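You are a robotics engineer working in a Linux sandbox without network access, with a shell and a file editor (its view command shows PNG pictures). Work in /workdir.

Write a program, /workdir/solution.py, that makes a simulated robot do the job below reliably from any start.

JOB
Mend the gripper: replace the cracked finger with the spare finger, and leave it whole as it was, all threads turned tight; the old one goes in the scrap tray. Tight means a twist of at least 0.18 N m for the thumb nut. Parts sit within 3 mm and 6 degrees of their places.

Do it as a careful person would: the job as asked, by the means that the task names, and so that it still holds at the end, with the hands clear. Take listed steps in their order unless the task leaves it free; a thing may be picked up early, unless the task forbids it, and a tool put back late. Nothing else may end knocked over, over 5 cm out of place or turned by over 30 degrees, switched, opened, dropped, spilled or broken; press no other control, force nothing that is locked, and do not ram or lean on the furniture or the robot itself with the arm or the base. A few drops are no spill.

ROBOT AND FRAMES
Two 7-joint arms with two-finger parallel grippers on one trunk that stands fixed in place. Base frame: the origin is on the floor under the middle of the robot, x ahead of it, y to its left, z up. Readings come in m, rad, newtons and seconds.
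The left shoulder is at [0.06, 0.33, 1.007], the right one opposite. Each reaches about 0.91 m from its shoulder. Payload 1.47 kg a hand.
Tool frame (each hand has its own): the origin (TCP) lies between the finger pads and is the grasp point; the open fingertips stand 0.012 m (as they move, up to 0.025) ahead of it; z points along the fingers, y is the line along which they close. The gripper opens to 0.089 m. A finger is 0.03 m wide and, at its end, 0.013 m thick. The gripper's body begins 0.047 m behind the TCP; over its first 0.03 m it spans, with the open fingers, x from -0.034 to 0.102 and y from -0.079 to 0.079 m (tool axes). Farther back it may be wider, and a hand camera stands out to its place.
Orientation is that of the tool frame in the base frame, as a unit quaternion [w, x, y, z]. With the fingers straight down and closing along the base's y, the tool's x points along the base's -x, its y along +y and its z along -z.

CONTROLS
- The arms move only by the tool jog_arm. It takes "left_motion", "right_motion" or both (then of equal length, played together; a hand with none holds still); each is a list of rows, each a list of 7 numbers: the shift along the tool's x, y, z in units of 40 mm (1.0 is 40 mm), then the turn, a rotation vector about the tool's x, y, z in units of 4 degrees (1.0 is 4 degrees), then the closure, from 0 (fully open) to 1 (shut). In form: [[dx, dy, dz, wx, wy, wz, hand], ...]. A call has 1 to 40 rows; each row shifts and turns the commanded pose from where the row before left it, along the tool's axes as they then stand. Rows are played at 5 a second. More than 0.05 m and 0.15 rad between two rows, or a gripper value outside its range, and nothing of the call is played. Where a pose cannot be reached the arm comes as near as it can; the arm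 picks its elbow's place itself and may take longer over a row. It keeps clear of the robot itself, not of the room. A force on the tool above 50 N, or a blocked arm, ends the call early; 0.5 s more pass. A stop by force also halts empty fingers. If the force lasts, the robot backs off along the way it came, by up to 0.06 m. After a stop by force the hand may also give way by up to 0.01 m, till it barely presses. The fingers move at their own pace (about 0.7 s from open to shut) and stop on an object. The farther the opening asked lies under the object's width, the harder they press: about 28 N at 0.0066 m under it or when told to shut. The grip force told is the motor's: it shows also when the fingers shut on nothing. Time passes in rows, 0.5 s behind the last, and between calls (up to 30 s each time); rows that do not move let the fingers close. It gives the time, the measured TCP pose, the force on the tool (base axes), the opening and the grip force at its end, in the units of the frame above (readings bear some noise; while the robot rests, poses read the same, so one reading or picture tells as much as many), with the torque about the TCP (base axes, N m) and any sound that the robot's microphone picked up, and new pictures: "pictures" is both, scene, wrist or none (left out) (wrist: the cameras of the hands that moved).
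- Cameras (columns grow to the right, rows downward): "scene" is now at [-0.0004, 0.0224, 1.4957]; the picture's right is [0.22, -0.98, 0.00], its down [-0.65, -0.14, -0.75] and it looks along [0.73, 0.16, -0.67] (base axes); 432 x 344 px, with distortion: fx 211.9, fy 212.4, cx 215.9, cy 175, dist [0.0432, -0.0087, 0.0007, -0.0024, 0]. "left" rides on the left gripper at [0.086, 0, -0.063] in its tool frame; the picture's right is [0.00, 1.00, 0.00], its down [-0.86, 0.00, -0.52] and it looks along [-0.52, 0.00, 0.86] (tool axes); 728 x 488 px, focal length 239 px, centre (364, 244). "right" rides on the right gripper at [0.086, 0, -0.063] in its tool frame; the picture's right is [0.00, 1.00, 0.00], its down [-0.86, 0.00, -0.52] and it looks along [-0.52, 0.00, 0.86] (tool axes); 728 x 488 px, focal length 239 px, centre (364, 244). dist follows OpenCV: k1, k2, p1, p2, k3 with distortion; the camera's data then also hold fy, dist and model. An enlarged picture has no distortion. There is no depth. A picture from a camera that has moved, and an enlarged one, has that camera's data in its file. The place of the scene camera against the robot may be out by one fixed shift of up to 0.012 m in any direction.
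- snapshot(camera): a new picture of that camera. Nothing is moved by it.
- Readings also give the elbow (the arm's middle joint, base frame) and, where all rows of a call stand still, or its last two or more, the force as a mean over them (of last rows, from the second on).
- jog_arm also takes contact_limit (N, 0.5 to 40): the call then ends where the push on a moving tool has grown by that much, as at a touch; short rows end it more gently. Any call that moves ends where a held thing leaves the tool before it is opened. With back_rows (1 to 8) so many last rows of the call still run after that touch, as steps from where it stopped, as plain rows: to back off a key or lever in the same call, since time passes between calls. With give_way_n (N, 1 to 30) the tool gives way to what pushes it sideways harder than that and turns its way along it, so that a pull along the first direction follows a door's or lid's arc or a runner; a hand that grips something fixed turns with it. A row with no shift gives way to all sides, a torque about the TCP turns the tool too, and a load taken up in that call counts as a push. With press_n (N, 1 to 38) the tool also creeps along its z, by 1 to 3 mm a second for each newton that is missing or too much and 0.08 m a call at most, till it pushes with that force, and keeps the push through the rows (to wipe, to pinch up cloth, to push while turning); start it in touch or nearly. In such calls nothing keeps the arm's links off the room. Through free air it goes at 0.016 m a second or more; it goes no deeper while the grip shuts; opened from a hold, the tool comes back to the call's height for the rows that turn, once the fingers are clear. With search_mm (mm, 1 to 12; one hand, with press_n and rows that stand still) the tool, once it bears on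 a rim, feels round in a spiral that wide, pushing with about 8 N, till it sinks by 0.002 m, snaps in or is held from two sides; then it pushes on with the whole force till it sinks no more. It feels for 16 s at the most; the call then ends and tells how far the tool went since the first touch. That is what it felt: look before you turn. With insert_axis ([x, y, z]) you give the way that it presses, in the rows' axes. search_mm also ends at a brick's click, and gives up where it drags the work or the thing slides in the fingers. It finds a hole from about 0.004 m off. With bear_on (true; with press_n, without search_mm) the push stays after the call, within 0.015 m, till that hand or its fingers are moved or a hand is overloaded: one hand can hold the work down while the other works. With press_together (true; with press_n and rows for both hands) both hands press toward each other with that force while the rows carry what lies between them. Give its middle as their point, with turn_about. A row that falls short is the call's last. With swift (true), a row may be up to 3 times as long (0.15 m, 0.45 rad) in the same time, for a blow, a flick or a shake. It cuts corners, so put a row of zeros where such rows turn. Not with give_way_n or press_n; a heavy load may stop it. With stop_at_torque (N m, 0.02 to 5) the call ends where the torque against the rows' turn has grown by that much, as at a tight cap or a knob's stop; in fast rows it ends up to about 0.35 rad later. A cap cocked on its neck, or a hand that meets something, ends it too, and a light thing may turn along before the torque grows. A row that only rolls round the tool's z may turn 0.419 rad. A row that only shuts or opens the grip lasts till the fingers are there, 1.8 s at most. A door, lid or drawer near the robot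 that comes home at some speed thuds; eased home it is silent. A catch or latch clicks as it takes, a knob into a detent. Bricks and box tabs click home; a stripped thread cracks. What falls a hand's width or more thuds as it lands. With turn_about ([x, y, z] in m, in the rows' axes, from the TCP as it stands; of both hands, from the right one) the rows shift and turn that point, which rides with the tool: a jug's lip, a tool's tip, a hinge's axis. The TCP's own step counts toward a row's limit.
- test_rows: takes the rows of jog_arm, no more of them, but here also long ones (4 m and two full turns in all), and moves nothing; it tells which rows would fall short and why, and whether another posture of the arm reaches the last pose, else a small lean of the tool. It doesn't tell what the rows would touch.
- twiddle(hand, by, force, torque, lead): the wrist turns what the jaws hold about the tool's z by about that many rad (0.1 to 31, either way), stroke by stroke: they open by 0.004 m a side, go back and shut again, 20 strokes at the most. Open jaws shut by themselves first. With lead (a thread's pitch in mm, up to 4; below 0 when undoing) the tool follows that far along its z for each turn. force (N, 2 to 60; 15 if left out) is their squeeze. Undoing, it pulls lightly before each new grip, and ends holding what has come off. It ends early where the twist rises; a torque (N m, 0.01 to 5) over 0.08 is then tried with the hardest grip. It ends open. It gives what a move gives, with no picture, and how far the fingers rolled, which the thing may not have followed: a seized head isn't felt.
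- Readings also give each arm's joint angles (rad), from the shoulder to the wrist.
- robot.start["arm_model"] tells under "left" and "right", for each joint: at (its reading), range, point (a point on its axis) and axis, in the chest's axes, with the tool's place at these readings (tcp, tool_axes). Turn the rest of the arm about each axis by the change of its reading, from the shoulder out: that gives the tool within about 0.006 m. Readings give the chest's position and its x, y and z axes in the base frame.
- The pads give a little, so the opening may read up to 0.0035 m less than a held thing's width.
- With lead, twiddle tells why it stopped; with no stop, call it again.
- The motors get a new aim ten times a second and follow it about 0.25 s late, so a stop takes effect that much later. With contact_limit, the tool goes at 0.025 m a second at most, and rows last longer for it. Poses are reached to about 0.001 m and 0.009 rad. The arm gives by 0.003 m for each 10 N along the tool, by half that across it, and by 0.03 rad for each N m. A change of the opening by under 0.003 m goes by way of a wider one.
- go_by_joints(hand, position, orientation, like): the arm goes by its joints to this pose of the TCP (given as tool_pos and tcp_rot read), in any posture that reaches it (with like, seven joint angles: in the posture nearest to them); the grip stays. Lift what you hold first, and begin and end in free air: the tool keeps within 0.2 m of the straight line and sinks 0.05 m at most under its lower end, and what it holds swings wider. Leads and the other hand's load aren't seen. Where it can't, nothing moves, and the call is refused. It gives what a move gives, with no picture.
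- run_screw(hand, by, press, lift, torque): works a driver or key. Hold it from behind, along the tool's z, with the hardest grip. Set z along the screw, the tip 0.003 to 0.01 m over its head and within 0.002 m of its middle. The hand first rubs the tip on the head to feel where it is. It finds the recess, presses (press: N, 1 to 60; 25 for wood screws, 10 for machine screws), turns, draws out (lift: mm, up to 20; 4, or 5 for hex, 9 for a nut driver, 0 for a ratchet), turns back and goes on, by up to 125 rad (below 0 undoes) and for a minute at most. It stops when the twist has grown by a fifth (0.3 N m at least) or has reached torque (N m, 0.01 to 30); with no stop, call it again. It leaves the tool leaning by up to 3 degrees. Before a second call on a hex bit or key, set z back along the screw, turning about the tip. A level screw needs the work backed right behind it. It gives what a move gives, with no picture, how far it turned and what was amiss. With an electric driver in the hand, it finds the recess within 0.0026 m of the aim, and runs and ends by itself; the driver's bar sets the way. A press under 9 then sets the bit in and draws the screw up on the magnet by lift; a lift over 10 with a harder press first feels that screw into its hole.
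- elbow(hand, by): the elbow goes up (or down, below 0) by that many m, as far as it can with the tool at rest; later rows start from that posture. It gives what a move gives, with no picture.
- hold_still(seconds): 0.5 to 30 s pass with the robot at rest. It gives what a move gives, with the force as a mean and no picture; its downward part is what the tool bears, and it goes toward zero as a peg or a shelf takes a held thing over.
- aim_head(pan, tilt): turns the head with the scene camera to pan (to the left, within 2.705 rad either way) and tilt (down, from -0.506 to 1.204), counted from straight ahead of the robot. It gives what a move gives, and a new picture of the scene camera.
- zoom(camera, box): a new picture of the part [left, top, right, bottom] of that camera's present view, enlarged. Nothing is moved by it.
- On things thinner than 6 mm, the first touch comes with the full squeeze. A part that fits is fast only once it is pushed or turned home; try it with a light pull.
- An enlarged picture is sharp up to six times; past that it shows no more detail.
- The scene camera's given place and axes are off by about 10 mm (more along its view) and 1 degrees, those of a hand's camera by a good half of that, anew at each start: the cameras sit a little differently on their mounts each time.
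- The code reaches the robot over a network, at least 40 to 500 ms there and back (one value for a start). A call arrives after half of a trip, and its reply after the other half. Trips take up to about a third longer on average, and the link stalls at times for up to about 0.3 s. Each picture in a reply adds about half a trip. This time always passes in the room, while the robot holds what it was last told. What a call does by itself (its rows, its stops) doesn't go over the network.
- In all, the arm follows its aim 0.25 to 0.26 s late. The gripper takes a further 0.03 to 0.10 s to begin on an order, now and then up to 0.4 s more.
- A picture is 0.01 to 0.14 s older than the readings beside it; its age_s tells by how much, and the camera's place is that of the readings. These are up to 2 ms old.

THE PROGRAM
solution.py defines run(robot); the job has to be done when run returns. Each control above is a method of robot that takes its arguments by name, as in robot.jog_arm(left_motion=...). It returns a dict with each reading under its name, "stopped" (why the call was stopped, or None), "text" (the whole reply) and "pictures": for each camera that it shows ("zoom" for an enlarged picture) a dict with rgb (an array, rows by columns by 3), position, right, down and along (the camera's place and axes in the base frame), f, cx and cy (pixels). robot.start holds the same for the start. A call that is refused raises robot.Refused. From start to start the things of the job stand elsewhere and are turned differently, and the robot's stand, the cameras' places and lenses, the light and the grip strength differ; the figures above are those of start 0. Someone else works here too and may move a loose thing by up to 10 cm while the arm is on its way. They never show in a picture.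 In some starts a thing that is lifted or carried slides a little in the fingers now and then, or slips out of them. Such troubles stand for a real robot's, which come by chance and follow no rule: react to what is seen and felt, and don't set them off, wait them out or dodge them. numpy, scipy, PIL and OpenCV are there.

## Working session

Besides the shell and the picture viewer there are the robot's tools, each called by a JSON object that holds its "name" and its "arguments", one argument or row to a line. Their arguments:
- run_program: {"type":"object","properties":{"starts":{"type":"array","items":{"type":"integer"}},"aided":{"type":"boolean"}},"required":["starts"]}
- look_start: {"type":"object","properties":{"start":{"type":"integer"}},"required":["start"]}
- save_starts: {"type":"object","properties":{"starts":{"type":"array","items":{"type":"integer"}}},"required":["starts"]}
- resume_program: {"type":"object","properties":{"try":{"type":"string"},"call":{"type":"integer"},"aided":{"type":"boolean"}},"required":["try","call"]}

Start 0 reads:
time_s: 0.0
left_tool_pos: [0.4261, 0.3166, 1.0162]
left_tcp_rot: [0.0, -0.001, 1.0, 0.0]
left_force: [-0.8, 0.0, 0.5]
left_torque: [0.0, 0.02, 0.01]
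left_width: 0.0888
left_grip_force: 0.0
left_joint angles: [1.121, -0.635, -0.855, 2.244, -0.475, 1.372, -2.665]
left_elbow: [0.0351, 0.4787, 1.2643]
right_tool_pos: [0.3835, -0.0787, 1.0957]
right_tcp_rot: [0.0, 0.0, 1.0, 0.0]
right_force: [0.0, 0.8, 0.2]
right_torque: [0.03, 0.04, 0.05]
right_width: 0.0889
right_grip_force: 0.1
right_joint angles: [0.74, -0.232, -0.07, 1.916, -0.016, 1.456, -2.468]
right_elbow: [0.0501, -0.3446, 1.304]
chest position: [-0.0007, -0.0002, 1.0067]
chest axes: [[1.0, 0.0004, 0.0], [-0.0004, 1.0, 0.0], [0.0, 0.0, 1.0]]
head pan, tilt: [0.216, 0.728]
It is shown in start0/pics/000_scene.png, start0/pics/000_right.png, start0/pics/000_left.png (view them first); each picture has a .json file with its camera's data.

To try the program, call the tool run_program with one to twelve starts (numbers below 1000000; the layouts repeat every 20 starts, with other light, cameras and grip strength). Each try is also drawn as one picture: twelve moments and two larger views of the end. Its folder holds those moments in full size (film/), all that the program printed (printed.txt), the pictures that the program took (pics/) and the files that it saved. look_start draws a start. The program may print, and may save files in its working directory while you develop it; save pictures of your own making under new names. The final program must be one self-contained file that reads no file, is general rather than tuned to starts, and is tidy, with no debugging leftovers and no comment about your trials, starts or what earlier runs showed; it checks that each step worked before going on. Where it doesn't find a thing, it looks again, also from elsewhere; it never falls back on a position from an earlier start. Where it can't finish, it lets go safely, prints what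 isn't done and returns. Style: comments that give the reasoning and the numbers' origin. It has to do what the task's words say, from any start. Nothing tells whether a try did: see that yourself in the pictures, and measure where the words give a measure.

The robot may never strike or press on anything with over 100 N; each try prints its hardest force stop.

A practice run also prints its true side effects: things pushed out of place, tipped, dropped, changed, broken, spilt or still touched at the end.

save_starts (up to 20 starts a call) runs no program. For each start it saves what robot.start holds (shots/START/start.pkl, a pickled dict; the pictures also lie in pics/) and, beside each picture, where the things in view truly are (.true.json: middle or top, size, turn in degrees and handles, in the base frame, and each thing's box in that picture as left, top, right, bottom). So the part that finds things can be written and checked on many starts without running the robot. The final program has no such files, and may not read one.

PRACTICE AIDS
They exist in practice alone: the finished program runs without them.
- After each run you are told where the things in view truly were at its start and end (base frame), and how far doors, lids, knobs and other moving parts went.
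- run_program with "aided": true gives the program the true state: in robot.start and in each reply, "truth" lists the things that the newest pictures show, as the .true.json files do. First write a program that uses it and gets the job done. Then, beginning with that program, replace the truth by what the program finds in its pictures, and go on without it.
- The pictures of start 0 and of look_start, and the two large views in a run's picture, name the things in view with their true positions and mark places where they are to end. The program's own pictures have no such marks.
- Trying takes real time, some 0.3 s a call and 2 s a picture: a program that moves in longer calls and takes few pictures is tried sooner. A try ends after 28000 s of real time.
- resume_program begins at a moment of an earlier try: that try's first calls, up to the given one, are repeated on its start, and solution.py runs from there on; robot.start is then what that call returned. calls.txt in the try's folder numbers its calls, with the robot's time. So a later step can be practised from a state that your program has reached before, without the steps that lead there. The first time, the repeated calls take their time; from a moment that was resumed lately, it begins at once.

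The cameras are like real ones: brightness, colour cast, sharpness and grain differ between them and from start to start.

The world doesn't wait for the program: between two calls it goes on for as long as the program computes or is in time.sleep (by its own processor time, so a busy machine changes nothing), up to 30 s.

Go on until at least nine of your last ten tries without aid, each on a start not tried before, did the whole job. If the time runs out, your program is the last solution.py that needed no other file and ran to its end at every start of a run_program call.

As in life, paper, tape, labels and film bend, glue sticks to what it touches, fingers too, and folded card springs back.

```bash
cd /workdir; ls -laR . | head -50; cat start0/pics/*.json; nproc; free -g; python3 --version
```

```text
.:
total 16
drwxr-xr-x  4 agent agent 4096 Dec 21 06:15 .
drwxr-xr-x 22 root  root  4096 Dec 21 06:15 ..
drwxr-xr-x  2 agent agent 4096 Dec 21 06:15 pics
drwxr-xr-x  3 agent agent 4096 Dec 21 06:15 start0

./pics:
total 8
drwxr-xr-x 2 agent agent 4096 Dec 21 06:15 .
drwxr-xr-x 4 agent agent 4096 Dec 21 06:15 ..

./start0:
total 12
drwxr-xr-x 3 agent agent 4096 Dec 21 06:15 .
drwxr-xr-x 4 agent agent 4096 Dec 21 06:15 ..
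drwxr-xr-x 2 agent agent 4096 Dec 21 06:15 pics

./start0/pics:
total 1024
drwxr-xr-x 2 agent agent   4096 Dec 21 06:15 .
drwxr-xr-x 3 agent agent   4096 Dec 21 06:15 ..
-rw-r--r-- 1 agent agent    194 Jan  1  1970 000_left.json
-rw-r--r-- 1 agent agent 411363 Jan  1  1970 000_left.png
-rw-r--r-- 1 agent agent    193 Jan  1  1970 000_right.json
-rw-r--r-- 1 agent agent 422056 Jan  1  1970 000_right.png
-rw-r--r-- 1 agent agent    278 Jan  1  1970 000_scene.json
-rw-r--r-- 1 agent agent 187797 Jan  1  1970 000_scene.png
{"position": [0.3391, 0.3156, 1.0796], "right": [0.0003, 1.0, 0.0013], "down": [0.8562, -0.0009, 0.5166], "along": [0.5166, 0.0011, -0.8562], "f": 238.8, "cx": 364.0, "cy": 244.0, "age_s": 0.04}{"position": [0.2959, -0.0796, 1.1587], "right": [-0.0007, 1.0, 0.0006], "down": [0.855, 0.0003, 0.5185], "along": [0.5185, 0.0009, -0.855], "f": 238.8, "cx": 364.0, "cy": 244.0, "age_s": 0.04}{"position": [-0.0004, 0.0224, 1.4957], "right": [0.2159, -0.9764, 0.0], "down": [-0.6501, -0.1437, -0.7461], "along": [0.7285, 0.1611, -0.6658], "f": 211.9, "cx": 215.9, "cy": 175.0, "fy": 212.4, "dist": [0.0432, -0.0087, 0.0007, -0.0024, 0], "model": "radial", "age_s": 0.022}2
               total        used        free      shared  buff/cache   available
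Mem:               3           0           3           0           0           3
Swap:              0           0           0
Python 3.13.15
```

View /workdir/start0/pics/000_scene.png

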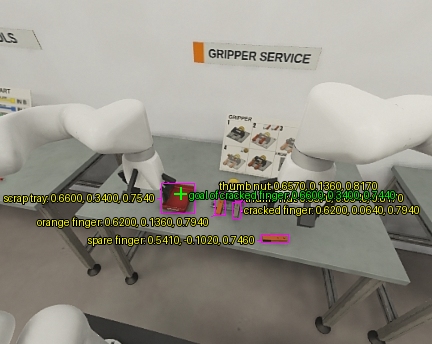

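View /workdir/start0/pics/000_right.png

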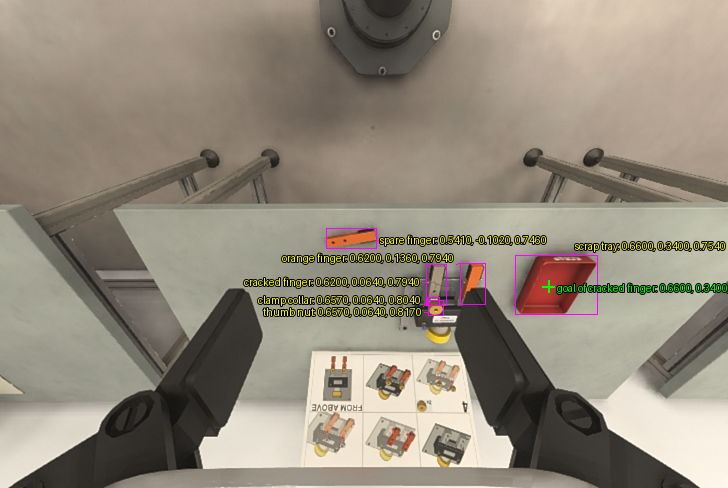

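View /workdir/start0/pics/000_left.png

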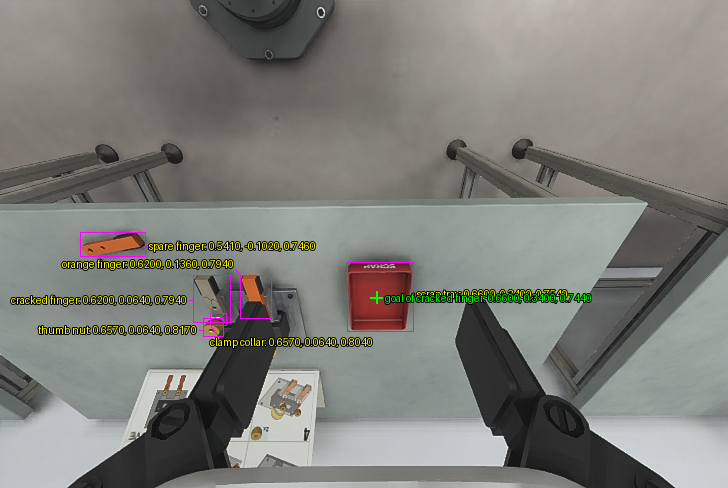

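{"name": "save_starts", "arguments": {
  "starts": [0,1,2,3,4,5,6,7,8,9,10,11,12,13,14,15,16,17,18,19]
}}

```text
shots/0: start.pkl, pics/000_scene.true.json, pics/000_right.true.json, pics/000_left.true.json
shots/1: start.pkl, pics/000_scene.true.json, pics/000_right.true.json, pics/000_left.true.json
shots/2: start.pkl, pics/000_scene.true.json, pics/000_right.true.json, pics/000_left.true.json
shots/3: start.pkl, pics/000_scene.true.json, pics/000_right.true.json, pics/000_left.true.json
shots/4: start.pkl, pics/000_scene.true.json, pics/000_right.true.json, pics/000_left.true.json
shots/5: start.pkl, pics/000_scene.true.json, pics/000_right.true.json, pics/000_left.true.json
shots/6: start.pkl, pics/000_scene.true.json, pics/000_right.true.json, pics/000_left.true.json
shots/7: start.pkl, pics/000_scene.true.json, pics/000_right.true.json, pics/000_left.true.json
shots/8: start.pkl, pics/000_scene.true.json, pics/000_right.true.json, pics/000_left.true.json
shots/9: start.pkl, pics/000_scene.true.json, pics/000_right.true.json, pics/000_left.true.json
shots/10: start.pkl, pics/000_scene.true.json, pics/000_right.true.json, pics/000_left.true.json
shots/11: start.pkl, pics/000_scene.true.json, pics/000_right.true.json, pics/000_left.true.json
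shots/12: start.pkl, pics/000_scene.true.json, pics/000_right.true.json, pics/000_left.true.json
shots/13: start.pkl, pics/000_scene.true.json, pics/000_right.true.json, pics/000_left.true.json
shots/14: start.pkl, pics/000_scene.true.json, pics/000_right.true.json, pics/000_left.true.json
shots/15: start.pkl, pics/000_scene.true.json, pics/000_right.true.json, pics/000_left.true.json
shots/16: start.pkl, pics/000_scene.true.json, pics/000_right.true.json, pics/000_left.true.json
shots/17: start.pkl, pics/000_scene.true.json, pics/000_right.true.json, pics/000_left.true.json
shots/18: start.pkl, pics/000_scene.true.json, pics/000_right.true.json, pics/000_left.true.json
shots/19: start.pkl, pics/000_scene.true.json, pics/000_right.true.json, pics/000_left.true.json
```

```bash
cd /workdir; ls -R shots/0; cat shots/0/pics/000_scene.true.json; echo; python3 -c "
import pickle
d=pickle.load(open('shots/0/start.pkl','rb'))
for k,v in d.items():
    if k=='pictures':
        for c,p in v.items(): print(c,{a:(b if a!='rgb' else b.shape) for a,b in p.items()})
    else: print(k,':',v)
"; pip list 2>/dev/null
```

```text
shots/0:
pics
start.pkl

shots/0/pics:
000_left.json
000_left.png
000_left.true.json
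000_right.json
000_right.png
000_right.true.json
000_scene.json
000_scene.png
000_scene.true.json
{"time_s": 0.0, "things": [{"name": "orange finger", "centre": [0.62, 0.136, 0.794], "size": [0.026, 0.097, 0.012], "yaw": -90.0, "tilt": 0, "foot_top_z": [0.788, 0.8], "box": [215, 198, 225, 215]}, {"name": "spare finger", "centre": [0.541, -0.102, 0.746], "size": [0.026, 0.097, 0.012], "yaw": -169.0, "tilt": 0, "foot_top_z": [0.74, 0.752], "box": [261, 234, 288, 242]}, {"name": "clamp collar", "centre": [0.657, 0.064, 0.804], "size": [0.023, 0.023, 0.008], "yaw": -90.0, "tilt": 0, "foot_top_z": [0.8, 0.808]}, {"name": "thumb nut", "centre": [0.657, 0.136, 0.817], "size": [0.026, 0.026, 0.018], "yaw": -90.0, "tilt": 0, "foot_top_z": [0.808, 0.826], "box": [219, 192, 225, 198]}, {"name": "thumb nut", "centre": [0.657, 0.064, 0.817], "size": [0.026, 0.026, 0.018], "yaw": -90.0, "tilt": 0, "foot_top_z": [0.808, 0.826], "box": [235, 194, 241, 201]}, {"name": "cracked finger", "centre": [0.62, 0.064, 0.794], "size": [0.026, 0.097, 0.012], "yaw": -90.0, "tilt": 0, "foot_top_z": [0.788, 0.8], "box": [232, 202, 240, 218]}, {"name": "scrap tray", "top": [0.66, 0.34, 0.744], "size": [0.1, 0.14], "yaw": 90.0}, {"name": "scrap tray", "centre": [0.66, 0.34, 0.754], "size": [0.11, 0.15, 0.028], "yaw": -90.0, "tilt": 0, "foot_top_z": [0.74, 0.768], "box": [161, 183, 194, 213]}]}
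stopped : None
text : time_s: 0.0
left_tool_pos: [0.4261, 0.3166, 1.0162]
left_tcp_rot: [0.0, -0.001, 1.0, 0.0]
left_force: [-0.8, 0.0, 0.5]
left_torque: [0.0, 0.02, 0.01]
left_width: 0.0888
left_grip_force: 0.0
left_joint angles: [1.121, -0.635, -0.855, 2.244, -0.475, 1.372, -2.665]
left_elbow: [0.0351, 0.4787, 1.2643]
right_tool_pos: [0.3835, -0.0787, 1.0957]
right_tcp_rot: [0.0, 0.0, 1.0, 0.0]
right_force: [0.0, 0.8, 0.2]
right_torque: [0.03, 0.04, 0.05]
right_width: 0.0889
right_grip_force: 0.1
right_joint angles: [0.74, -0.232, -0.07, 1.916, -0.016, 1.456, -2.468]
right_elbow: [0.0501, -0.3446, 1.304]
chest position: [-0.0007, -0.0002, 1.0067]
chest axes: [[1.0, 0.0004, 0.0], [-0.0004, 1.0, 0.0], [0.0, 0.0, 1.0]]
head pan, tilt: [0.216, 0.728]
time_s : 0.0
left_tool_pos : [0.4261, 0.3166, 1.0162]
left_tcp_rot : [0.0, -0.001, 1.0, 0.0]
left_force : [-0.8, 0.0, 0.5]
left_torque : [0.0, 0.02, 0.01]
left_width : 0.0888
left_grip_force : 0.0
left_joint angles : [1.121, -0.635, -0.855, 2.244, -0.475, 1.372, -2.665]
left_elbow : [0.0351, 0.4787, 1.2643]
right_tool_pos : [0.3835, -0.0787, 1.0957]
right_tcp_rot : [0.0, 0.0, 1.0, 0.0]
right_force : [0.0, 0.8, 0.2]
right_torque : [0.03, 0.04, 0.05]
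right_width : 0.0889
right_grip_force : 0.1
right_joint angles : [0.74, -0.232, -0.07, 1.916, -0.016, 1.456, -2.468]
right_elbow : [0.0501, -0.3446, 1.304]
chest position : [-0.0007, -0.0002, 1.0067]
chest axes : [[1.0, 0.0004, 0.0], [-0.0004, 1.0, 0.0], [0.0, 0.0, 1.0]]
head pan, tilt : [0.216, 0.728]
scene {'position': array([-4.0000e-04,  2.2400e-02,  1.4957e+00]), 'right': array([ 0.2159, -0.9764,  0.    ]), 'down': array([-0.6501, -0.1437, -0.7461]), 'along': array([ 0.7285,  0.1611, -0.6658]), 'f': 211.9, 'cx': 215.9, 'cy': 175.0, 'fy': 212.4, 'dist': array([ 0.0432, -0.0087,  0.0007, -0.0024,  0.    ]), 'model': 'radial', 'age_s': 0.022, 'rgb': (344, 432, 3)}
right {'position': array([ 0.2959, -0.0796,  1.1587]), 'right': array([-7.e-04,  1.e+00,  6.e-04]), 'down': array([8.550e-01, 3.000e-04, 5.185e-01]), 'along': array([ 0.5185,  0.0009, -0.855 ]), 'f': 238.8, 'cx': 364.0, 'cy': 244.0, 'age_s': 0.04, 'rgb': (488, 728, 3)}
left {'position': array([0.3391, 0.3156, 1.0796]), 'right': array([3.0e-04, 1.0e+00, 1.3e-03]), 'down': array([ 0.8562, -0.0009,  0.5166]), 'along': array([ 0.5166,  0.0011, -0.8562]), 'f': 238.8, 'cx': 364.0, 'cy': 244.0, 'age_s': 0.04, 'rgb': (488, 728, 3)}
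```

```bash
cd /workdir; python3 -c "
import json,pickle
for s in range(20):
    T={}
    for c in ['scene','left','right']:
        for t in json.load(open(f'shots/{s}/pics/000_{c}.true.json'))['things']:
            k=(t['name'],tuple(t.get('centre',t.get('top'))))
            T[k]=t
    d=pickle.load(open(f'shots/{s}/start.pkl','rb'))
    print('---',s,d['left_tool_pos'],d['right_tool_pos'],d['chest position'],d['head pan, tilt'], d['pictures']['left']['f'],d['pictures']['right']['f'],d['pictures']['scene']['f'])
    for k in sorted(T):
        t=T[k]
        if 'top' in t: continue
        print('   ',k[0],k[1],t['size'],t['yaw'],t.get('tilt'))
"; python3 -c "
import cv2,numpy,scipy,PIL;print(cv2.__version__,numpy.__version__,scipy.__version__,PIL.__version__)
import matplotlib"
```

```text
--- 0 [0.4261, 0.3166, 1.0162] [0.3835, -0.0787, 1.0957] [-0.0007, -0.0002, 1.0067] [0.216, 0.728] 238.8 238.8 211.9
    clamp collar (0.657, 0.064, 0.804) [0.023, 0.023, 0.008] -90.0 0
    cracked finger (0.62, 0.064, 0.794) [0.026, 0.097, 0.012] -90.0 0
    orange finger (0.62, 0.136, 0.794) [0.026, 0.097, 0.012] -90.0 0
    scrap tray (0.66, 0.34, 0.754) [0.11, 0.15, 0.028] -90.0 0
    spare finger (0.541, -0.102, 0.746) [0.026, 0.097, 0.012] -169.0 0
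    thumb nut (0.657, 0.064, 0.817) [0.026, 0.026, 0.018] -90.0 0
    thumb nut (0.657, 0.136, 0.817) [0.026, 0.026, 0.018] -90.0 0
--- 1 [0.3858, 0.2543, 1.0524] [0.3828, -0.0808, 1.1062] [-0.0003, 0.0006, 1.0068] [0.082, 0.819] 238.8 238.8 200.3
    clamp collar (0.657, 0.064, 0.804) [0.023, 0.023, 0.008] -90.0 0
    clamp collar (0.657, 0.136, 0.804) [0.023, 0.023, 0.008] -90.0 0
    cracked finger (0.621, 0.064, 0.794) [0.026, 0.097, 0.012] -90.0 0
    orange finger (0.621, 0.136, 0.794) [0.026, 0.097, 0.012] -90.0 0
    scrap tray (0.66, 0.34, 0.754) [0.11, 0.15, 0.028] -90.0 0
    spare finger (0.68, -0.135, 0.746) [0.026, 0.097, 0.012] 57.0 0
    thumb nut (0.657, 0.064, 0.817) [0.026, 0.026, 0.018] -90.0 0
    thumb nut (0.657, 0.136, 0.817) [0.026, 0.026, 0.018] -90.0 0
--- 2 [0.4177, 0.1976, 1.0539] [0.4211, -0.1909, 1.0229] [-0.0007, -0.0007, 1.0077] [0.115, 0.836] 238.8 238.8 191.7
    clamp collar (0.657, -0.036, 0.804) [0.023, 0.023, 0.008] -90.0 0
    clamp collar (0.657, 0.036, 0.804) [0.023, 0.023, 0.008] -90.0 0
    cracked finger (0.621, -0.036, 0.794) [0.026, 0.097, 0.012] -90.0 0
    orange finger (0.62, 0.036, 0.794) [0.026, 0.097, 0.012] -90.0 0
    scrap tray (0.66, 0.24, 0.754) [0.11, 0.15, 0.028] -90.0 0
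    spare finger (0.603, -0.207, 0.746) [0.026, 0.097, 0.012] 105.0 0
    thumb nut (0.657, -0.036, 0.817) [0.026, 0.026, 0.018] -90.0 0
    thumb nut (0.657, 0.036, 0.817) [0.026, 0.026, 0.018] -90.0 0
--- 3 [0.3763, 0.1122, 1.0852] [0.4032, -0.2254, 1.0851] [-0.0007, -0.0004, 1.0067] [-0.197, 0.63] 238.8 238.8 179.3
    clamp collar (0.707, -0.036, 0.804) [0.023, 0.023, 0.008] -90.0 0
    clamp collar (0.707, 0.036, 0.804) [0.023, 0.023, 0.008] -90.0 0
    cracked finger (0.671, -0.036, 0.794) [0.026, 0.097, 0.012] -90.0 0
    orange finger (0.67, 0.036, 0.794) [0.026, 0.097, 0.012] -90.0 0
    scrap tray (0.649, 0.121, 0.754) [0.11, 0.15, 0.028] 161.0 0
    spare finger (0.672, -0.227, 0.746) [0.026, 0.097, 0.012] -73.0 0
    thumb nut (0.707, -0.036, 0.817) [0.026, 0.026, 0.018] -90.0 0
    thumb nut (0.707, 0.036, 0.817) [0.026, 0.026, 0.018] -90.0 0
--- 4 [0.3643, 0.1438, 1.0923] [0.4134, -0.2078, 1.0641] [-0.0006, -0.0001, 1.0068] [0.091, 0.796] 238.8 238.8 224.0
    clamp collar (0.707, -0.036, 0.804) [0.023, 0.023, 0.008] -90.0 0
    clamp collar (0.707, 0.036, 0.804) [0.023, 0.023, 0.008] -90.0 0
    cracked finger (0.671, -0.036, 0.794) [0.026, 0.097, 0.012] -90.0 0
    orange finger (0.67, 0.036, 0.794) [0.026, 0.097, 0.012] -90.0 0
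    spare finger (0.651, -0.196, 0.746) [0.026, 0.097, 0.012] 121.0 0
    thumb nut (0.707, -0.036, 0.817) [0.026, 0.026, 0.018] -90.0 0
    thumb nut (0.707, 0.036, 0.817) [0.026, 0.026, 0.018] -90.0 0
--- 5 [0.4216, 0.4833, 1.0402] [0.3913, 0.026, 1.0864] [-0.0003, -0.0004, 1.0056] [0.588, 0.888] 238.8 238.8 163.7
    clamp collar (0.439, 0.49, 0.804) [0.023, 0.023, 0.008] -45.0 0
    clamp collar (0.49, 0.439, 0.804) [0.023, 0.023, 0.008] -45.0 0
    cracked finger (0.464, 0.413, 0.794) [0.026, 0.097, 0.012] -45.0 0
    leaflet (0.667, 0.721, 0.873) [0.42, 0.193, 0.265] -53.0 0
    orange finger (0.413, 0.464, 0.794) [0.026, 0.097, 0.012] -45.0 0
    scrap tray (0.379, 0.396, 0.754) [0.11, 0.15, 0.028] 46.0 0
    spare finger (0.643, 0.377, 0.746) [0.026, 0.097, 0.012] -144.0 0
    thumb nut (0.439, 0.49, 0.817) [0.026, 0.026, 0.018] -45.0 0
    thumb nut (0.49, 0.439, 0.817) [0.026, 0.026, 0.018] -45.0 0
--- 6 [0.3038, 0.4651, 1.0826] [0.4623, 0.0252, 1.0776] [-0.0001, 0.0004, 1.0066] [0.403, 0.899] 238.8 238.8 163.9
    clamp collar (0.474, 0.455, 0.804) [0.023, 0.023, 0.008] -45.0 0
    clamp collar (0.525, 0.404, 0.804) [0.023, 0.023, 0.008] -45.0 0
    cracked finger (0.5, 0.378, 0.794) [0.026, 0.097, 0.012] -45.0 0
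    orange finger (0.449, 0.429, 0.794) [0.026, 0.097, 0.012] -45.0 0
    scrap tray (0.429, 0.36, 0.754) [0.11, 0.15, 0.028] -154.0 0
    spare finger (0.574, 0.222, 0.746) [0.026, 0.097, 0.012] 162.0 0
    thumb nut (0.474, 0.455, 0.817) [0.026, 0.026, 0.018] -45.0 0
    thumb nut (0.525, 0.404, 0.817) [0.026, 0.026, 0.018] -45.0 0
--- 7 [0.4421, 0.1393, 1.0349] [0.4181, -0.1974, 1.0303] [0.0002, -0.0009, 1.0074] [0.093, 0.846] 238.8 238.8 174.2
    clamp collar (0.657, -0.036, 0.804) [0.023, 0.023, 0.008] -90.0 0
    clamp collar (0.657, 0.036, 0.804) [0.023, 0.023, 0.008] -90.0 0
    cracked finger (0.621, -0.036, 0.794) [0.026, 0.097, 0.012] -90.0 0
    orange finger (0.62, 0.036, 0.794) [0.026, 0.097, 0.012] -90.0 0
    scrap tray (0.572, 0.096, 0.754) [0.11, 0.15, 0.028] -11.0 0
    spare finger (0.616, -0.16, 0.746) [0.026, 0.097, 0.012] -157.0 0
    thumb nut (0.657, -0.036, 0.817) [0.026, 0.026, 0.018] -90.0 0
    thumb nut (0.657, 0.036, 0.817) [0.026, 0.026, 0.018] -90.0 0
--- 8 [0.3613, 0.1519, 1.1046] [0.4434, -0.1329, 1.0501] [0.0003, -0.0008, 1.0068] [-0.021, 0.805] 238.8 238.8 200.6
    clamp collar (0.657, -0.036, 0.804) [0.023, 0.023, 0.008] -90.0 0
    clamp collar (0.657, 0.036, 0.804) [0.023, 0.023, 0.008] -90.0 0
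    cracked finger (0.621, -0.036, 0.794) [0.026, 0.097, 0.012] -90.0 0
    orange finger (0.621, 0.036, 0.794) [0.026, 0.097, 0.012] -90.0 0
    spare finger (0.737, -0.186, 0.746) [0.026, 0.097, 0.012] 130.0 0
    thumb nut (0.657, -0.036, 0.817) [0.026, 0.026, 0.018] -90.0 0
    thumb nut (0.657, 0.036, 0.817) [0.026, 0.026, 0.018] -90.0 0
--- 9 [0.4239, 0.1865, 1.0806] [0.428, -0.1767, 1.0536] [0.0002, -0.0006, 1.0078] [-0.007, 0.806] 238.8 238.8 187.9
    clamp collar (0.657, -0.036, 0.804) [0.023, 0.023, 0.008] -90.0 0
    clamp collar (0.657, 0.036, 0.804) [0.023, 0.023, 0.008] -90.0 0
    cracked finger (0.621, -0.036, 0.794) [0.026, 0.097, 0.012] -90.0 0
    orange finger (0.62, 0.036, 0.794) [0.026, 0.097, 0.012] -90.0 0
    scrap tray (0.66, 0.24, 0.754) [0.11, 0.15, 0.028] -90.0 0
    spare finger (0.718, -0.199, 0.746) [0.026, 0.097, 0.012] 125.0 0
    thumb nut (0.657, -0.036, 0.817) [0.026, 0.026, 0.018] -90.0 0
    thumb nut (0.657, 0.036, 0.817) [0.026, 0.026, 0.018] -90.0 0
--- 10 [0.3583, 0.1551, 1.1129] [0.3587, -0.1557, 1.1115] [-0.0004, 0.001, 1.006] [0.054, 0.831] 238.8 238.8 195.1
    clamp collar (0.657, -0.036, 0.804) [0.023, 0.023, 0.008] -90.0 0
    clamp collar (0.657, 0.036, 0.804) [0.023, 0.023, 0.008] -90.0 0
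    cracked finger (0.621, -0.036, 0.794) [0.026, 0.097, 0.012] -90.0 0
    orange finger (0.621, 0.036, 0.794) [0.026, 0.097, 0.012] -90.0 0
    spare finger (0.596, -0.26, 0.746) [0.026, 0.097, 0.012] -83.0 0
    thumb nut (0.657, -0.036, 0.817) [0.026, 0.026, 0.018] -90.0 0
    thumb nut (0.657, 0.036, 0.817) [0.026, 0.026, 0.018] -90.0 0
--- 11 [0.4204, 0.1947, 1.067] [0.4168, -0.2002, 1.0343] [-0.0, -0.0006, 1.0064] [-0.138, 0.686] 238.8 238.8 186.6
    clamp collar (0.707, -0.036, 0.804) [0.023, 0.023, 0.008] -90.0 0
    clamp collar (0.707, 0.036, 0.804) [0.023, 0.023, 0.008] -90.0 0
    cracked finger (0.671, -0.036, 0.794) [0.026, 0.097, 0.012] -90.0 0
    orange finger (0.67, 0.036, 0.794) [0.026, 0.097, 0.012] -90.0 0
    scrap tray (0.71, 0.24, 0.754) [0.11, 0.15, 0.028] -90.0 0
    spare finger (0.585, -0.112, 0.746) [0.026, 0.097, 0.012] -107.0 0
    thumb nut (0.707, -0.036, 0.817) [0.026, 0.026, 0.018] -90.0 0
    thumb nut (0.707, 0.036, 0.817) [0.026, 0.026, 0.018] -90.0 0
--- 12 [0.3539, 0.1694, 1.1063] [0.363, -0.1476, 1.0846] [0.0002, 0.0001, 1.0069] [0.218, 0.873] 238.8 238.8 178.4
    clamp collar (0.657, 0.014, 0.804) [0.023, 0.023, 0.008] -90.0 0
    clamp collar (0.657, 0.086, 0.804) [0.023, 0.023, 0.008] -90.0 0
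    cracked finger (0.62, 0.014, 0.794) [0.026, 0.097, 0.012] -90.0 0
    orange finger (0.62, 0.086, 0.794) [0.026, 0.097, 0.012] -90.0 0
    spare finger (0.574, -0.115, 0.746) [0.026, 0.097, 0.012] -42.0 0
    thumb nut (0.657, 0.014, 0.817) [0.026, 0.026, 0.018] -90.0 0
    thumb nut (0.657, 0.086, 0.817) [0.026, 0.026, 0.018] -90.0 0
--- 13 [0.3788, 0.0973, 1.0987] [0.3519, -0.1698, 1.107] [-0.0, -0.0, 1.0073] [0.017, 0.826] 238.8 238.8 175.6
    clamp collar (0.657, -0.136, 0.804) [0.023, 0.023, 0.008] -90.0 0
    clamp collar (0.657, -0.064, 0.804) [0.023, 0.023, 0.008] -90.0 0
    cracked finger (0.621, -0.136, 0.794) [0.026, 0.097, 0.012] -90.0 0
    orange finger (0.621, -0.064, 0.794) [0.026, 0.097, 0.012] -90.0 0
    spare finger (0.552, -0.017, 0.746) [0.026, 0.097, 0.012] 14.0 0
    thumb nut (0.657, -0.136, 0.817) [0.026, 0.026, 0.018] -90.0 0
    thumb nut (0.657, -0.064, 0.817) [0.026, 0.026, 0.018] -90.0 0
--- 14 [0.4287, 0.1761, 1.0155] [0.3629, -0.1486, 1.0952] [-0.0001, 0.0001, 1.0063] [0.028, 0.812] 238.8 238.8 164.4
    clamp collar (0.657, -0.036, 0.804) [0.023, 0.023, 0.008] -90.0 0
    clamp collar (0.657, 0.036, 0.804) [0.023, 0.023, 0.008] -90.0 0
    cracked finger (0.621, -0.036, 0.794) [0.026, 0.097, 0.012] -90.0 0
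    orange finger (0.62, 0.036, 0.794) [0.026, 0.097, 0.012] -90.0 0
    scrap tray (0.66, 0.24, 0.754) [0.11, 0.15, 0.028] -90.0 0
    spare finger (0.701, -0.208, 0.746) [0.026, 0.097, 0.012] 104.0 0
    thumb nut (0.657, -0.036, 0.817) [0.026, 0.026, 0.018] -90.0 0
    thumb nut (0.657, 0.036, 0.817) [0.026, 0.026, 0.018] -90.0 0
--- 15 [0.4612, 0.2674, 1.0254] [0.4302, -0.1747, 1.074] [0.0005, 0.001, 1.0072] [-0.019, 0.845] 238.8 238.8 187.1
    clamp collar (0.657, 0.064, 0.804) [0.023, 0.023, 0.008] -90.0 0
    clamp collar (0.657, 0.136, 0.804) [0.023, 0.023, 0.008] -90.0 0
    cracked finger (0.62, 0.064, 0.794) [0.026, 0.097, 0.012] -90.0 0
    orange finger (0.62, 0.136, 0.794) [0.026, 0.097, 0.012] -90.0 0
    scrap tray (0.538, 0.062, 0.754) [0.11, 0.15, 0.028] -179.0 0
    spare finger (0.621, -0.16, 0.746) [0.026, 0.097, 0.012] 76.0 0
    thumb nut (0.657, 0.064, 0.817) [0.026, 0.026, 0.018] -90.0 0
    thumb nut (0.657, 0.136, 0.817) [0.026, 0.026, 0.018] -90.0 0
--- 16 [0.3918, -0.0153, 1.1105] [0.3586, -0.5308, 1.0869] [0.0011, -0.001, 1.0063] [-0.532, 0.855] 238.8 238.8 215.8
    clamp collar (0.439, -0.49, 0.804) [0.023, 0.023, 0.008] -135.0 0
    clamp collar (0.49, -0.439, 0.804) [0.023, 0.023, 0.008] -135.0 0
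    cracked finger (0.413, -0.464, 0.794) [0.026, 0.097, 0.012] -135.0 0
    leaflet (0.689, -0.651, 0.873) [0.42, 0.193, 0.265] -128.0 0
    orange finger (0.464, -0.413, 0.794) [0.026, 0.097, 0.012] -135.0 0
    spare finger (0.425, -0.362, 0.746) [0.026, 0.097, 0.012] 147.0 0
    thumb nut (0.439, -0.49, 0.817) [0.026, 0.026, 0.018] -135.0 0
    thumb nut (0.49, -0.439, 0.817) [0.026, 0.026, 0.018] -135.0 0
--- 17 [0.4137, 0.2077, 1.0941] [0.561, -0.2982, 1.0224] [-0.0001, -0.0003, 1.0066] [0.119, 0.869] 238.8 238.8 223.6
    clamp collar (0.657, -0.036, 0.804) [0.023, 0.023, 0.008] -90.0 0
    clamp collar (0.657, 0.036, 0.804) [0.023, 0.023, 0.008] -90.0 0
    cracked finger (0.621, -0.036, 0.794) [0.026, 0.097, 0.012] -90.0 0
    orange finger (0.621, 0.036, 0.794) [0.026, 0.097, 0.012] -90.0 0
    scrap tray (0.66, 0.24, 0.754) [0.11, 0.15, 0.028] -90.0 0
    spare finger (0.56, -0.245, 0.746) [0.026, 0.097, 0.012] -147.0 0
    thumb nut (0.657, -0.036, 0.817) [0.026, 0.026, 0.018] -90.0 0
    thumb nut (0.657, 0.036, 0.817) [0.026, 0.026, 0.018] -90.0 0
--- 18 [0.4259, 0.1826, 1.0191] [0.4331, -0.1651, 1.0586] [-0.0008, -0.0003, 1.0079] [0.04, 0.799] 238.8 238.8 208.1
    clamp collar (0.657, -0.036, 0.804) [0.023, 0.023, 0.008] -90.0 0
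    clamp collar (0.657, 0.036, 0.804) [0.023, 0.023, 0.008] -90.0 0
    cracked finger (0.621, -0.036, 0.794) [0.026, 0.097, 0.012] -90.0 0
    orange finger (0.62, 0.036, 0.794) [0.026, 0.097, 0.012] -90.0 0
    scrap tray (0.66, 0.24, 0.754) [0.11, 0.15, 0.028] -90.0 0
    spare finger (0.672, -0.193, 0.746) [0.026, 0.097, 0.012] 80.0 0
    thumb nut (0.657, -0.036, 0.817) [0.026, 0.026, 0.018] -90.0 0
    thumb nut (0.657, 0.036, 0.817) [0.026, 0.026, 0.018] -90.0 0
--- 19 [0.4186, 0.1976, 1.0863] [0.4374, -0.1519, 1.0135] [0.0005, 0.0004, 1.0077] [-0.019, 0.611] 238.8 238.8 173.7
    clamp collar (0.657, -0.036, 0.804) [0.023, 0.023, 0.008] -90.0 0
    clamp collar (0.657, 0.036, 0.804) [0.023, 0.023, 0.008] -90.0 0
    cracked finger (0.621, -0.036, 0.794) [0.026, 0.097, 0.012] -90.0 0
    orange finger (0.62, 0.036, 0.794) [0.026, 0.097, 0.012] -90.0 0
    scrap tray (0.66, 0.24, 0.754) [0.11, 0.15, 0.028] -90.0 0
    spare finger (0.698, -0.152, 0.746) [0.026, 0.097, 0.012] -111.0 0
    thumb nut (0.657, -0.036, 0.817) [0.026, 0.026, 0.018] -90.0 0
    thumb nut (0.657, 0.036, 0.817) [0.026, 0.026, 0.018] -90.0 0
4.12.0 2.3.5 1.16.1 12.3.0Traceback (most recent call last):
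  File "<string>", line 3, in <module>
    import matplotlib
ModuleNotFoundError: No module named 'matplotlib'
```

```bash
cd /workdir; mkdir -p v; python3 -c "
import cv2,numpy as np,pickle
ims=[cv2.cvtColor(pickle.load(open(f'shots/{s}/start.pkl','rb'))['pictures']['scene']['rgb'],cv2.COLOR_RGB2BGR) for s in range(20)]
for i,im in enumerate(ims): cv2.putText(im,str(i),(5,20),0,0.7,(255,0,0),2)
cv2.imwrite('v/scenes.png',np.vstack([np.hstack(ims[r*4:r*4+4]) for r in range(5)]))
"
```

```text
(no output)
```

View /workdir/v/scenes.png

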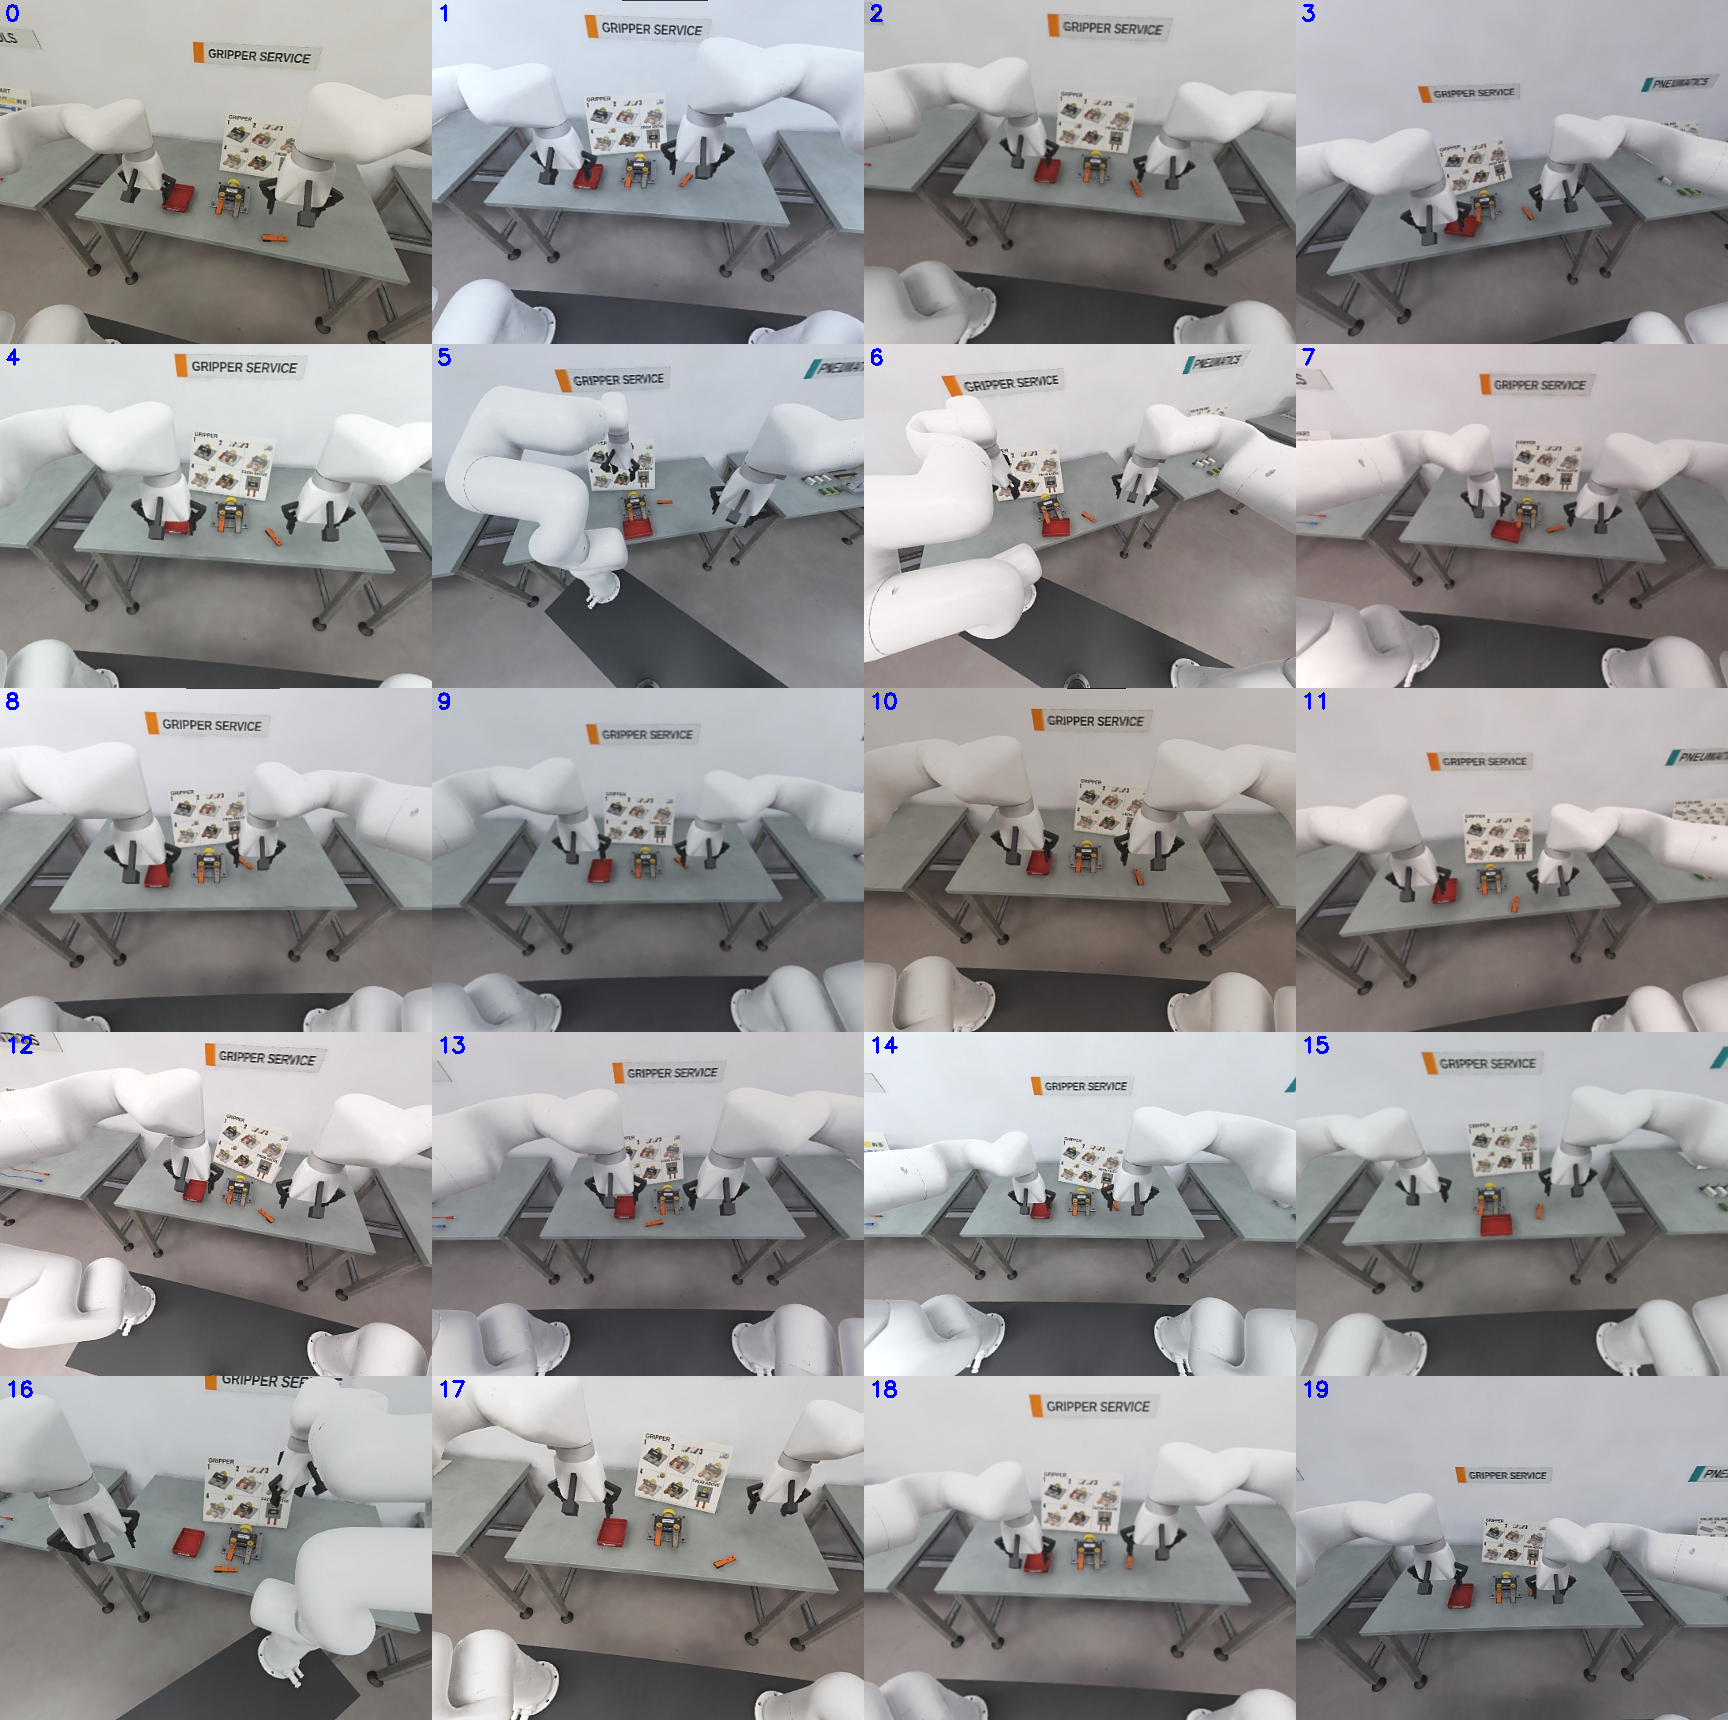

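```bash
cd /workdir; cat > lib0.py <<'EOF'
import numpy as np, cv2, pickle
from scipy.spatial.transform import Rotation as Rot
def quat_R(q): return Rot.from_quat([q[1],q[2],q[3],q[0]]).as_matrix()
def R_quat(R):
    x,y,z,w=Rot.from_matrix(R).as_quat(); return [float(w),float(x),float(y),float(z)]
def Rz(a): return Rot.from_rotvec([0,0,a]).as_matrix()
def Ry(a): return Rot.from_rotvec([0,a,0]).as_matrix()
DOWN=np.diag([-1.,1.,-1.])
class Arm:
    def __init__(s,robot,side):
        s.r=robot; s.side=side; s.last=robot.start
        s.p=np.array(robot.start[side+'_tool_pos']); s.R=quat_R(robot.start[side+'_tcp_rot']); s.g=0.0
    def pos(s): return np.array(s.last[s.side+'_tool_pos'])
    def rot(s): return quat_R(s.last[s.side+'_tcp_rot'])
    def rows(s,p,R,g=None,step=0.03,astep=0.12,n=None):
        g=s.g if g is None else g
        rv=Rot.from_matrix(s.R.T@R).as_rotvec()
        if n is None: n=int(max(1,np.ceil(np.linalg.norm(p-s.p)/step),np.ceil(np.linalg.norm(rv)/astep)))
        out=[];Rc=s.R.copy();d=(p-s.p)/n
        for i in range(n):
            out.append([*(Rc.T@d/0.04),*(np.degrees(rv/n)/4),g])
            Rc=Rc@Rot.from_rotvec(rv/n).as_matrix()
        return [[float(v) for v in r] for r in out]
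    def move(s,p,R=None,g=None,step=0.03,n=None,**kw):
        p=np.array(p,float);R=s.R if R is None else R
        rows=s.rows(p,R,g,step,n=n)
        for i in range(0,len(rows),40):
            s.last=s.r.jog_arm(**{s.side+'_motion':rows[i:i+40]},**kw)
        s.p=p;s.R=R
        if g is not None: s.g=g
        if s.last['stopped']: print('STOP',s.last['stopped'])
        return s.last
EOF
cat lib0.py > solution.py; cat >> solution.py <<'EOF'
def save(name,pic):
    pickle.dump(pic,open(name+'.pkl','wb'))
def run(robot):
    print(robot.start.keys())
    print(robot.start.get('arm_model'))
    print(robot.start.get('truth'))
    r=robot.zoom(camera='scene',box=[215,105,305,180]); print(r['text'])
    r=robot.zoom(camera='right',box=[300,345,480,470]); 
    R=Arm(robot,'right')
    r=R.move([0.45,-0.2,1.09],DOWN); print(r['text'])
    r=robot.zoom(camera='scene',box=[215,105,305,180])
    r=robot.zoom(camera='scene',box=[205,170,265,220])
    L=Arm(robot,'left')
    L.move([0.40,0.45,1.05],DOWN)
    r=R.move([0.64,0.064,0.95],DOWN,pictures='wrist'); print(r['text'])
    r=robot.zoom(camera='right',box=[264,100,464,300])
    r=R.move([0.657,0.064,0.87],DOWN,pictures='both'); print(r['text'])
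    r=robot.zoom(camera='right',box=[264,150,464,350]); print(r['text'])
    print({k:v for k,v in r['pictures']['zoom'].items() if k!='rgb'})
    r=R.move([0.62,0.1,1.0],DOWN@Ry(-0.5),pictures='both'); print(r['text'])
    r=R.move([0.62,0.1,0.95],DOWN@Ry(-0.7),pictures='both'); print(r['text'])
    r=R.move([0.56,-0.102,0.95],DOWN)
    r=R.move([0.54,-0.102,0.82],DOWN,pictures='wrist')
    r=robot.zoom(camera='right',box=[244,130,484,330])
EOF
```

```text
(no output)
```

{"name": "run_program", "arguments": {
  "starts": [0],
  "aided": true
}}

```text
start 0: the program ran to its end; ended at 22 s after 15 calls; force stops 0; side effects: none; picture: runs/002_start0/film.png
truly, at the start (base frame, m): orange finger middle [0.62, 0.136, 0.794], turned -90.0 degrees; spare finger middle [0.541, -0.102, 0.746], turned -169.0 degrees; clamp collar middle [0.657, 0.064, 0.804], turned -90.0 degrees; thumb nut middle [0.657, 0.136, 0.817], turned -90.0 degrees; thumb nut middle [0.657, 0.064, 0.817], turned -90.0 degrees; cracked finger middle [0.62, 0.064, 0.794], turned -90.0 degrees; scrap tray top [0.66, 0.34, 0.744], turned 90.0 degrees; scrap tray middle [0.66, 0.34, 0.754], turned -90.0 degrees
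truly, at the end (base frame, m): orange finger middle [0.62, 0.136, 0.794], turned -90.0 degrees; clamp collar middle [0.657, 0.136, 0.804], turned -90.0 degrees; spare finger middle [0.541, -0.102, 0.746], turned -169.0 degrees; clamp collar middle [0.657, 0.064, 0.804], turned -90.0 degrees; thumb nut middle [0.657, 0.136, 0.817], turned -90.0 degrees; thumb nut middle [0.657, 0.064, 0.817], turned -90.0 degrees; cracked finger middle [0.62, 0.064, 0.794], turned -90.0 degrees; scrap tray top [0.66, 0.34, 0.744], turned 90.0 degrees; scrap tray middle [0.66, 0.34, 0.754], turned -90.0 degrees
41, -0.794, -0.89, 2.152, -0.588, 1.562, -2.906]
left_elbow: [-0.0169, 0.5051, 1.236]
right_tool_pos: [0.6549, 0.0621, 0.8696]
right_tcp_rot: [0.002, -0.001, 1.0, 0.004]
right_force: [0.3, -0.3, -1.4]
right_torque: [0.0, -0.04, 0.0]
right_width: 0.0889
right_grip_force: 0.1
right_joint angles: [0.778, 1.168, -0.658, 0.607, 0.606, 1.47, -2.723]
right_elbow: [0.2855, -0.1528, 1.0846]
right joints allow a turn about the tool's z of: [5.76, -0.349]
chest position: [-0.0006, -0.0002, 1.0067]
chest axes: [[1.0, 0.0, -0.0001], [0.0, 1.0, 0.0], [0.0001, 0.0, 1.0]]
head pan, tilt: [0.216, 0.728]
2.44 times; it has an f, cx and cy of its own
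{'position': array([0.5683, 0.0622, 0.9344]), 'right': array([-0.0012,  1.    ,  0.0085]), 'down': array([ 0.8531, -0.0035,  0.5217]), 'along': array([ 0.5217,  0.0078, -0.8531]), 'f': 582.8, 'cx': 364.0, 'cy': 229.4, 'age_s': 0.037}
time_s: 13.7
left_tool_pos: [0.3999, 0.4485, 1.0503]
left_tcp_rot: [0.0, -0.001, 1.0, -0.001]
left_force: [0.0, 0.9, 0.1]
left_torque: [0.0, -0.02, 0.03]
left_width: 0.0888
left_grip_force: 0.1
left_joint angles: [0.941, -0.794, -0.89, 2.152, -0.588, 1.562, -2.906]
left_elbow: [-0.0169, 0.5051, 1.236]
right_tool_pos: [0.6188, 0.0951, 0.9992]
right_tcp_rot: [0.249, -0.002, 0.969, 0.003]
right_force: [-0.5, 0.7, -0.4]
right_torque: [-0.02, -0.01, -0.02]
right_width: 0.0889
right_grip_force: 0.0
right_joint angles: [1.384, 0.721, -0.946, 1.395, 0.337, 0.866, -2.611]
right_elbow: [0.1417, -0.126, 1.2075]
right joints allow a turn about the tool's z of: [5.934, -0.698]
chest position: [-0.0008, -0.0002, 1.0067]
chest axes: [[1.0, 0.0, 0.0], [0.0, 1.0, 0.0], [0.0, 0.0, 1.0]]
head pan, tilt: [0.216, 0.728]
time_s: 15.1
left_tool_pos: [0.4, 0.4484, 1.0504]
left_tcp_rot: [0.0, -0.001, 1.0, -0.001]
left_force: [0.6, -0.1, 0.0]
left_torque: [0.0, 0.02, -0.02]
left_width: 0.0888
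left_grip_force: 0.2
left_joint angles: [0.941, -0.794, -0.89, 2.152, -0.588, 1.562, -2.906]
left_elbow: [-0.0169, 0.5051, 1.236]
right_tool_pos: [0.6175, 0.0976, 0.9521]
right_tcp_rot: [0.344, 0.002, 0.939, 0.004]
right_force: [-0.2, 0.3, 0.7]
right_torque: [-0.03, -0.04, -0.03]
right_width: 0.0889
right_grip_force: 0.0
right_joint angles: [1.546, 0.794, -1.026, 1.651, 0.309, 0.494, -2.505]
right_elbow: [0.1088, -0.1051, 1.1939]
right joints allow a turn about the tool's z of: [5.934, -1.047]
chest position: [-0.0008, -0.0002, 1.0067]
chest axes: [[1.0, 0.0, 0.0001], [0.0, 1.0, 0.0], [-0.0001, 0.0, 1.0]]
head pan, tilt: [0.216, 0.728]
```

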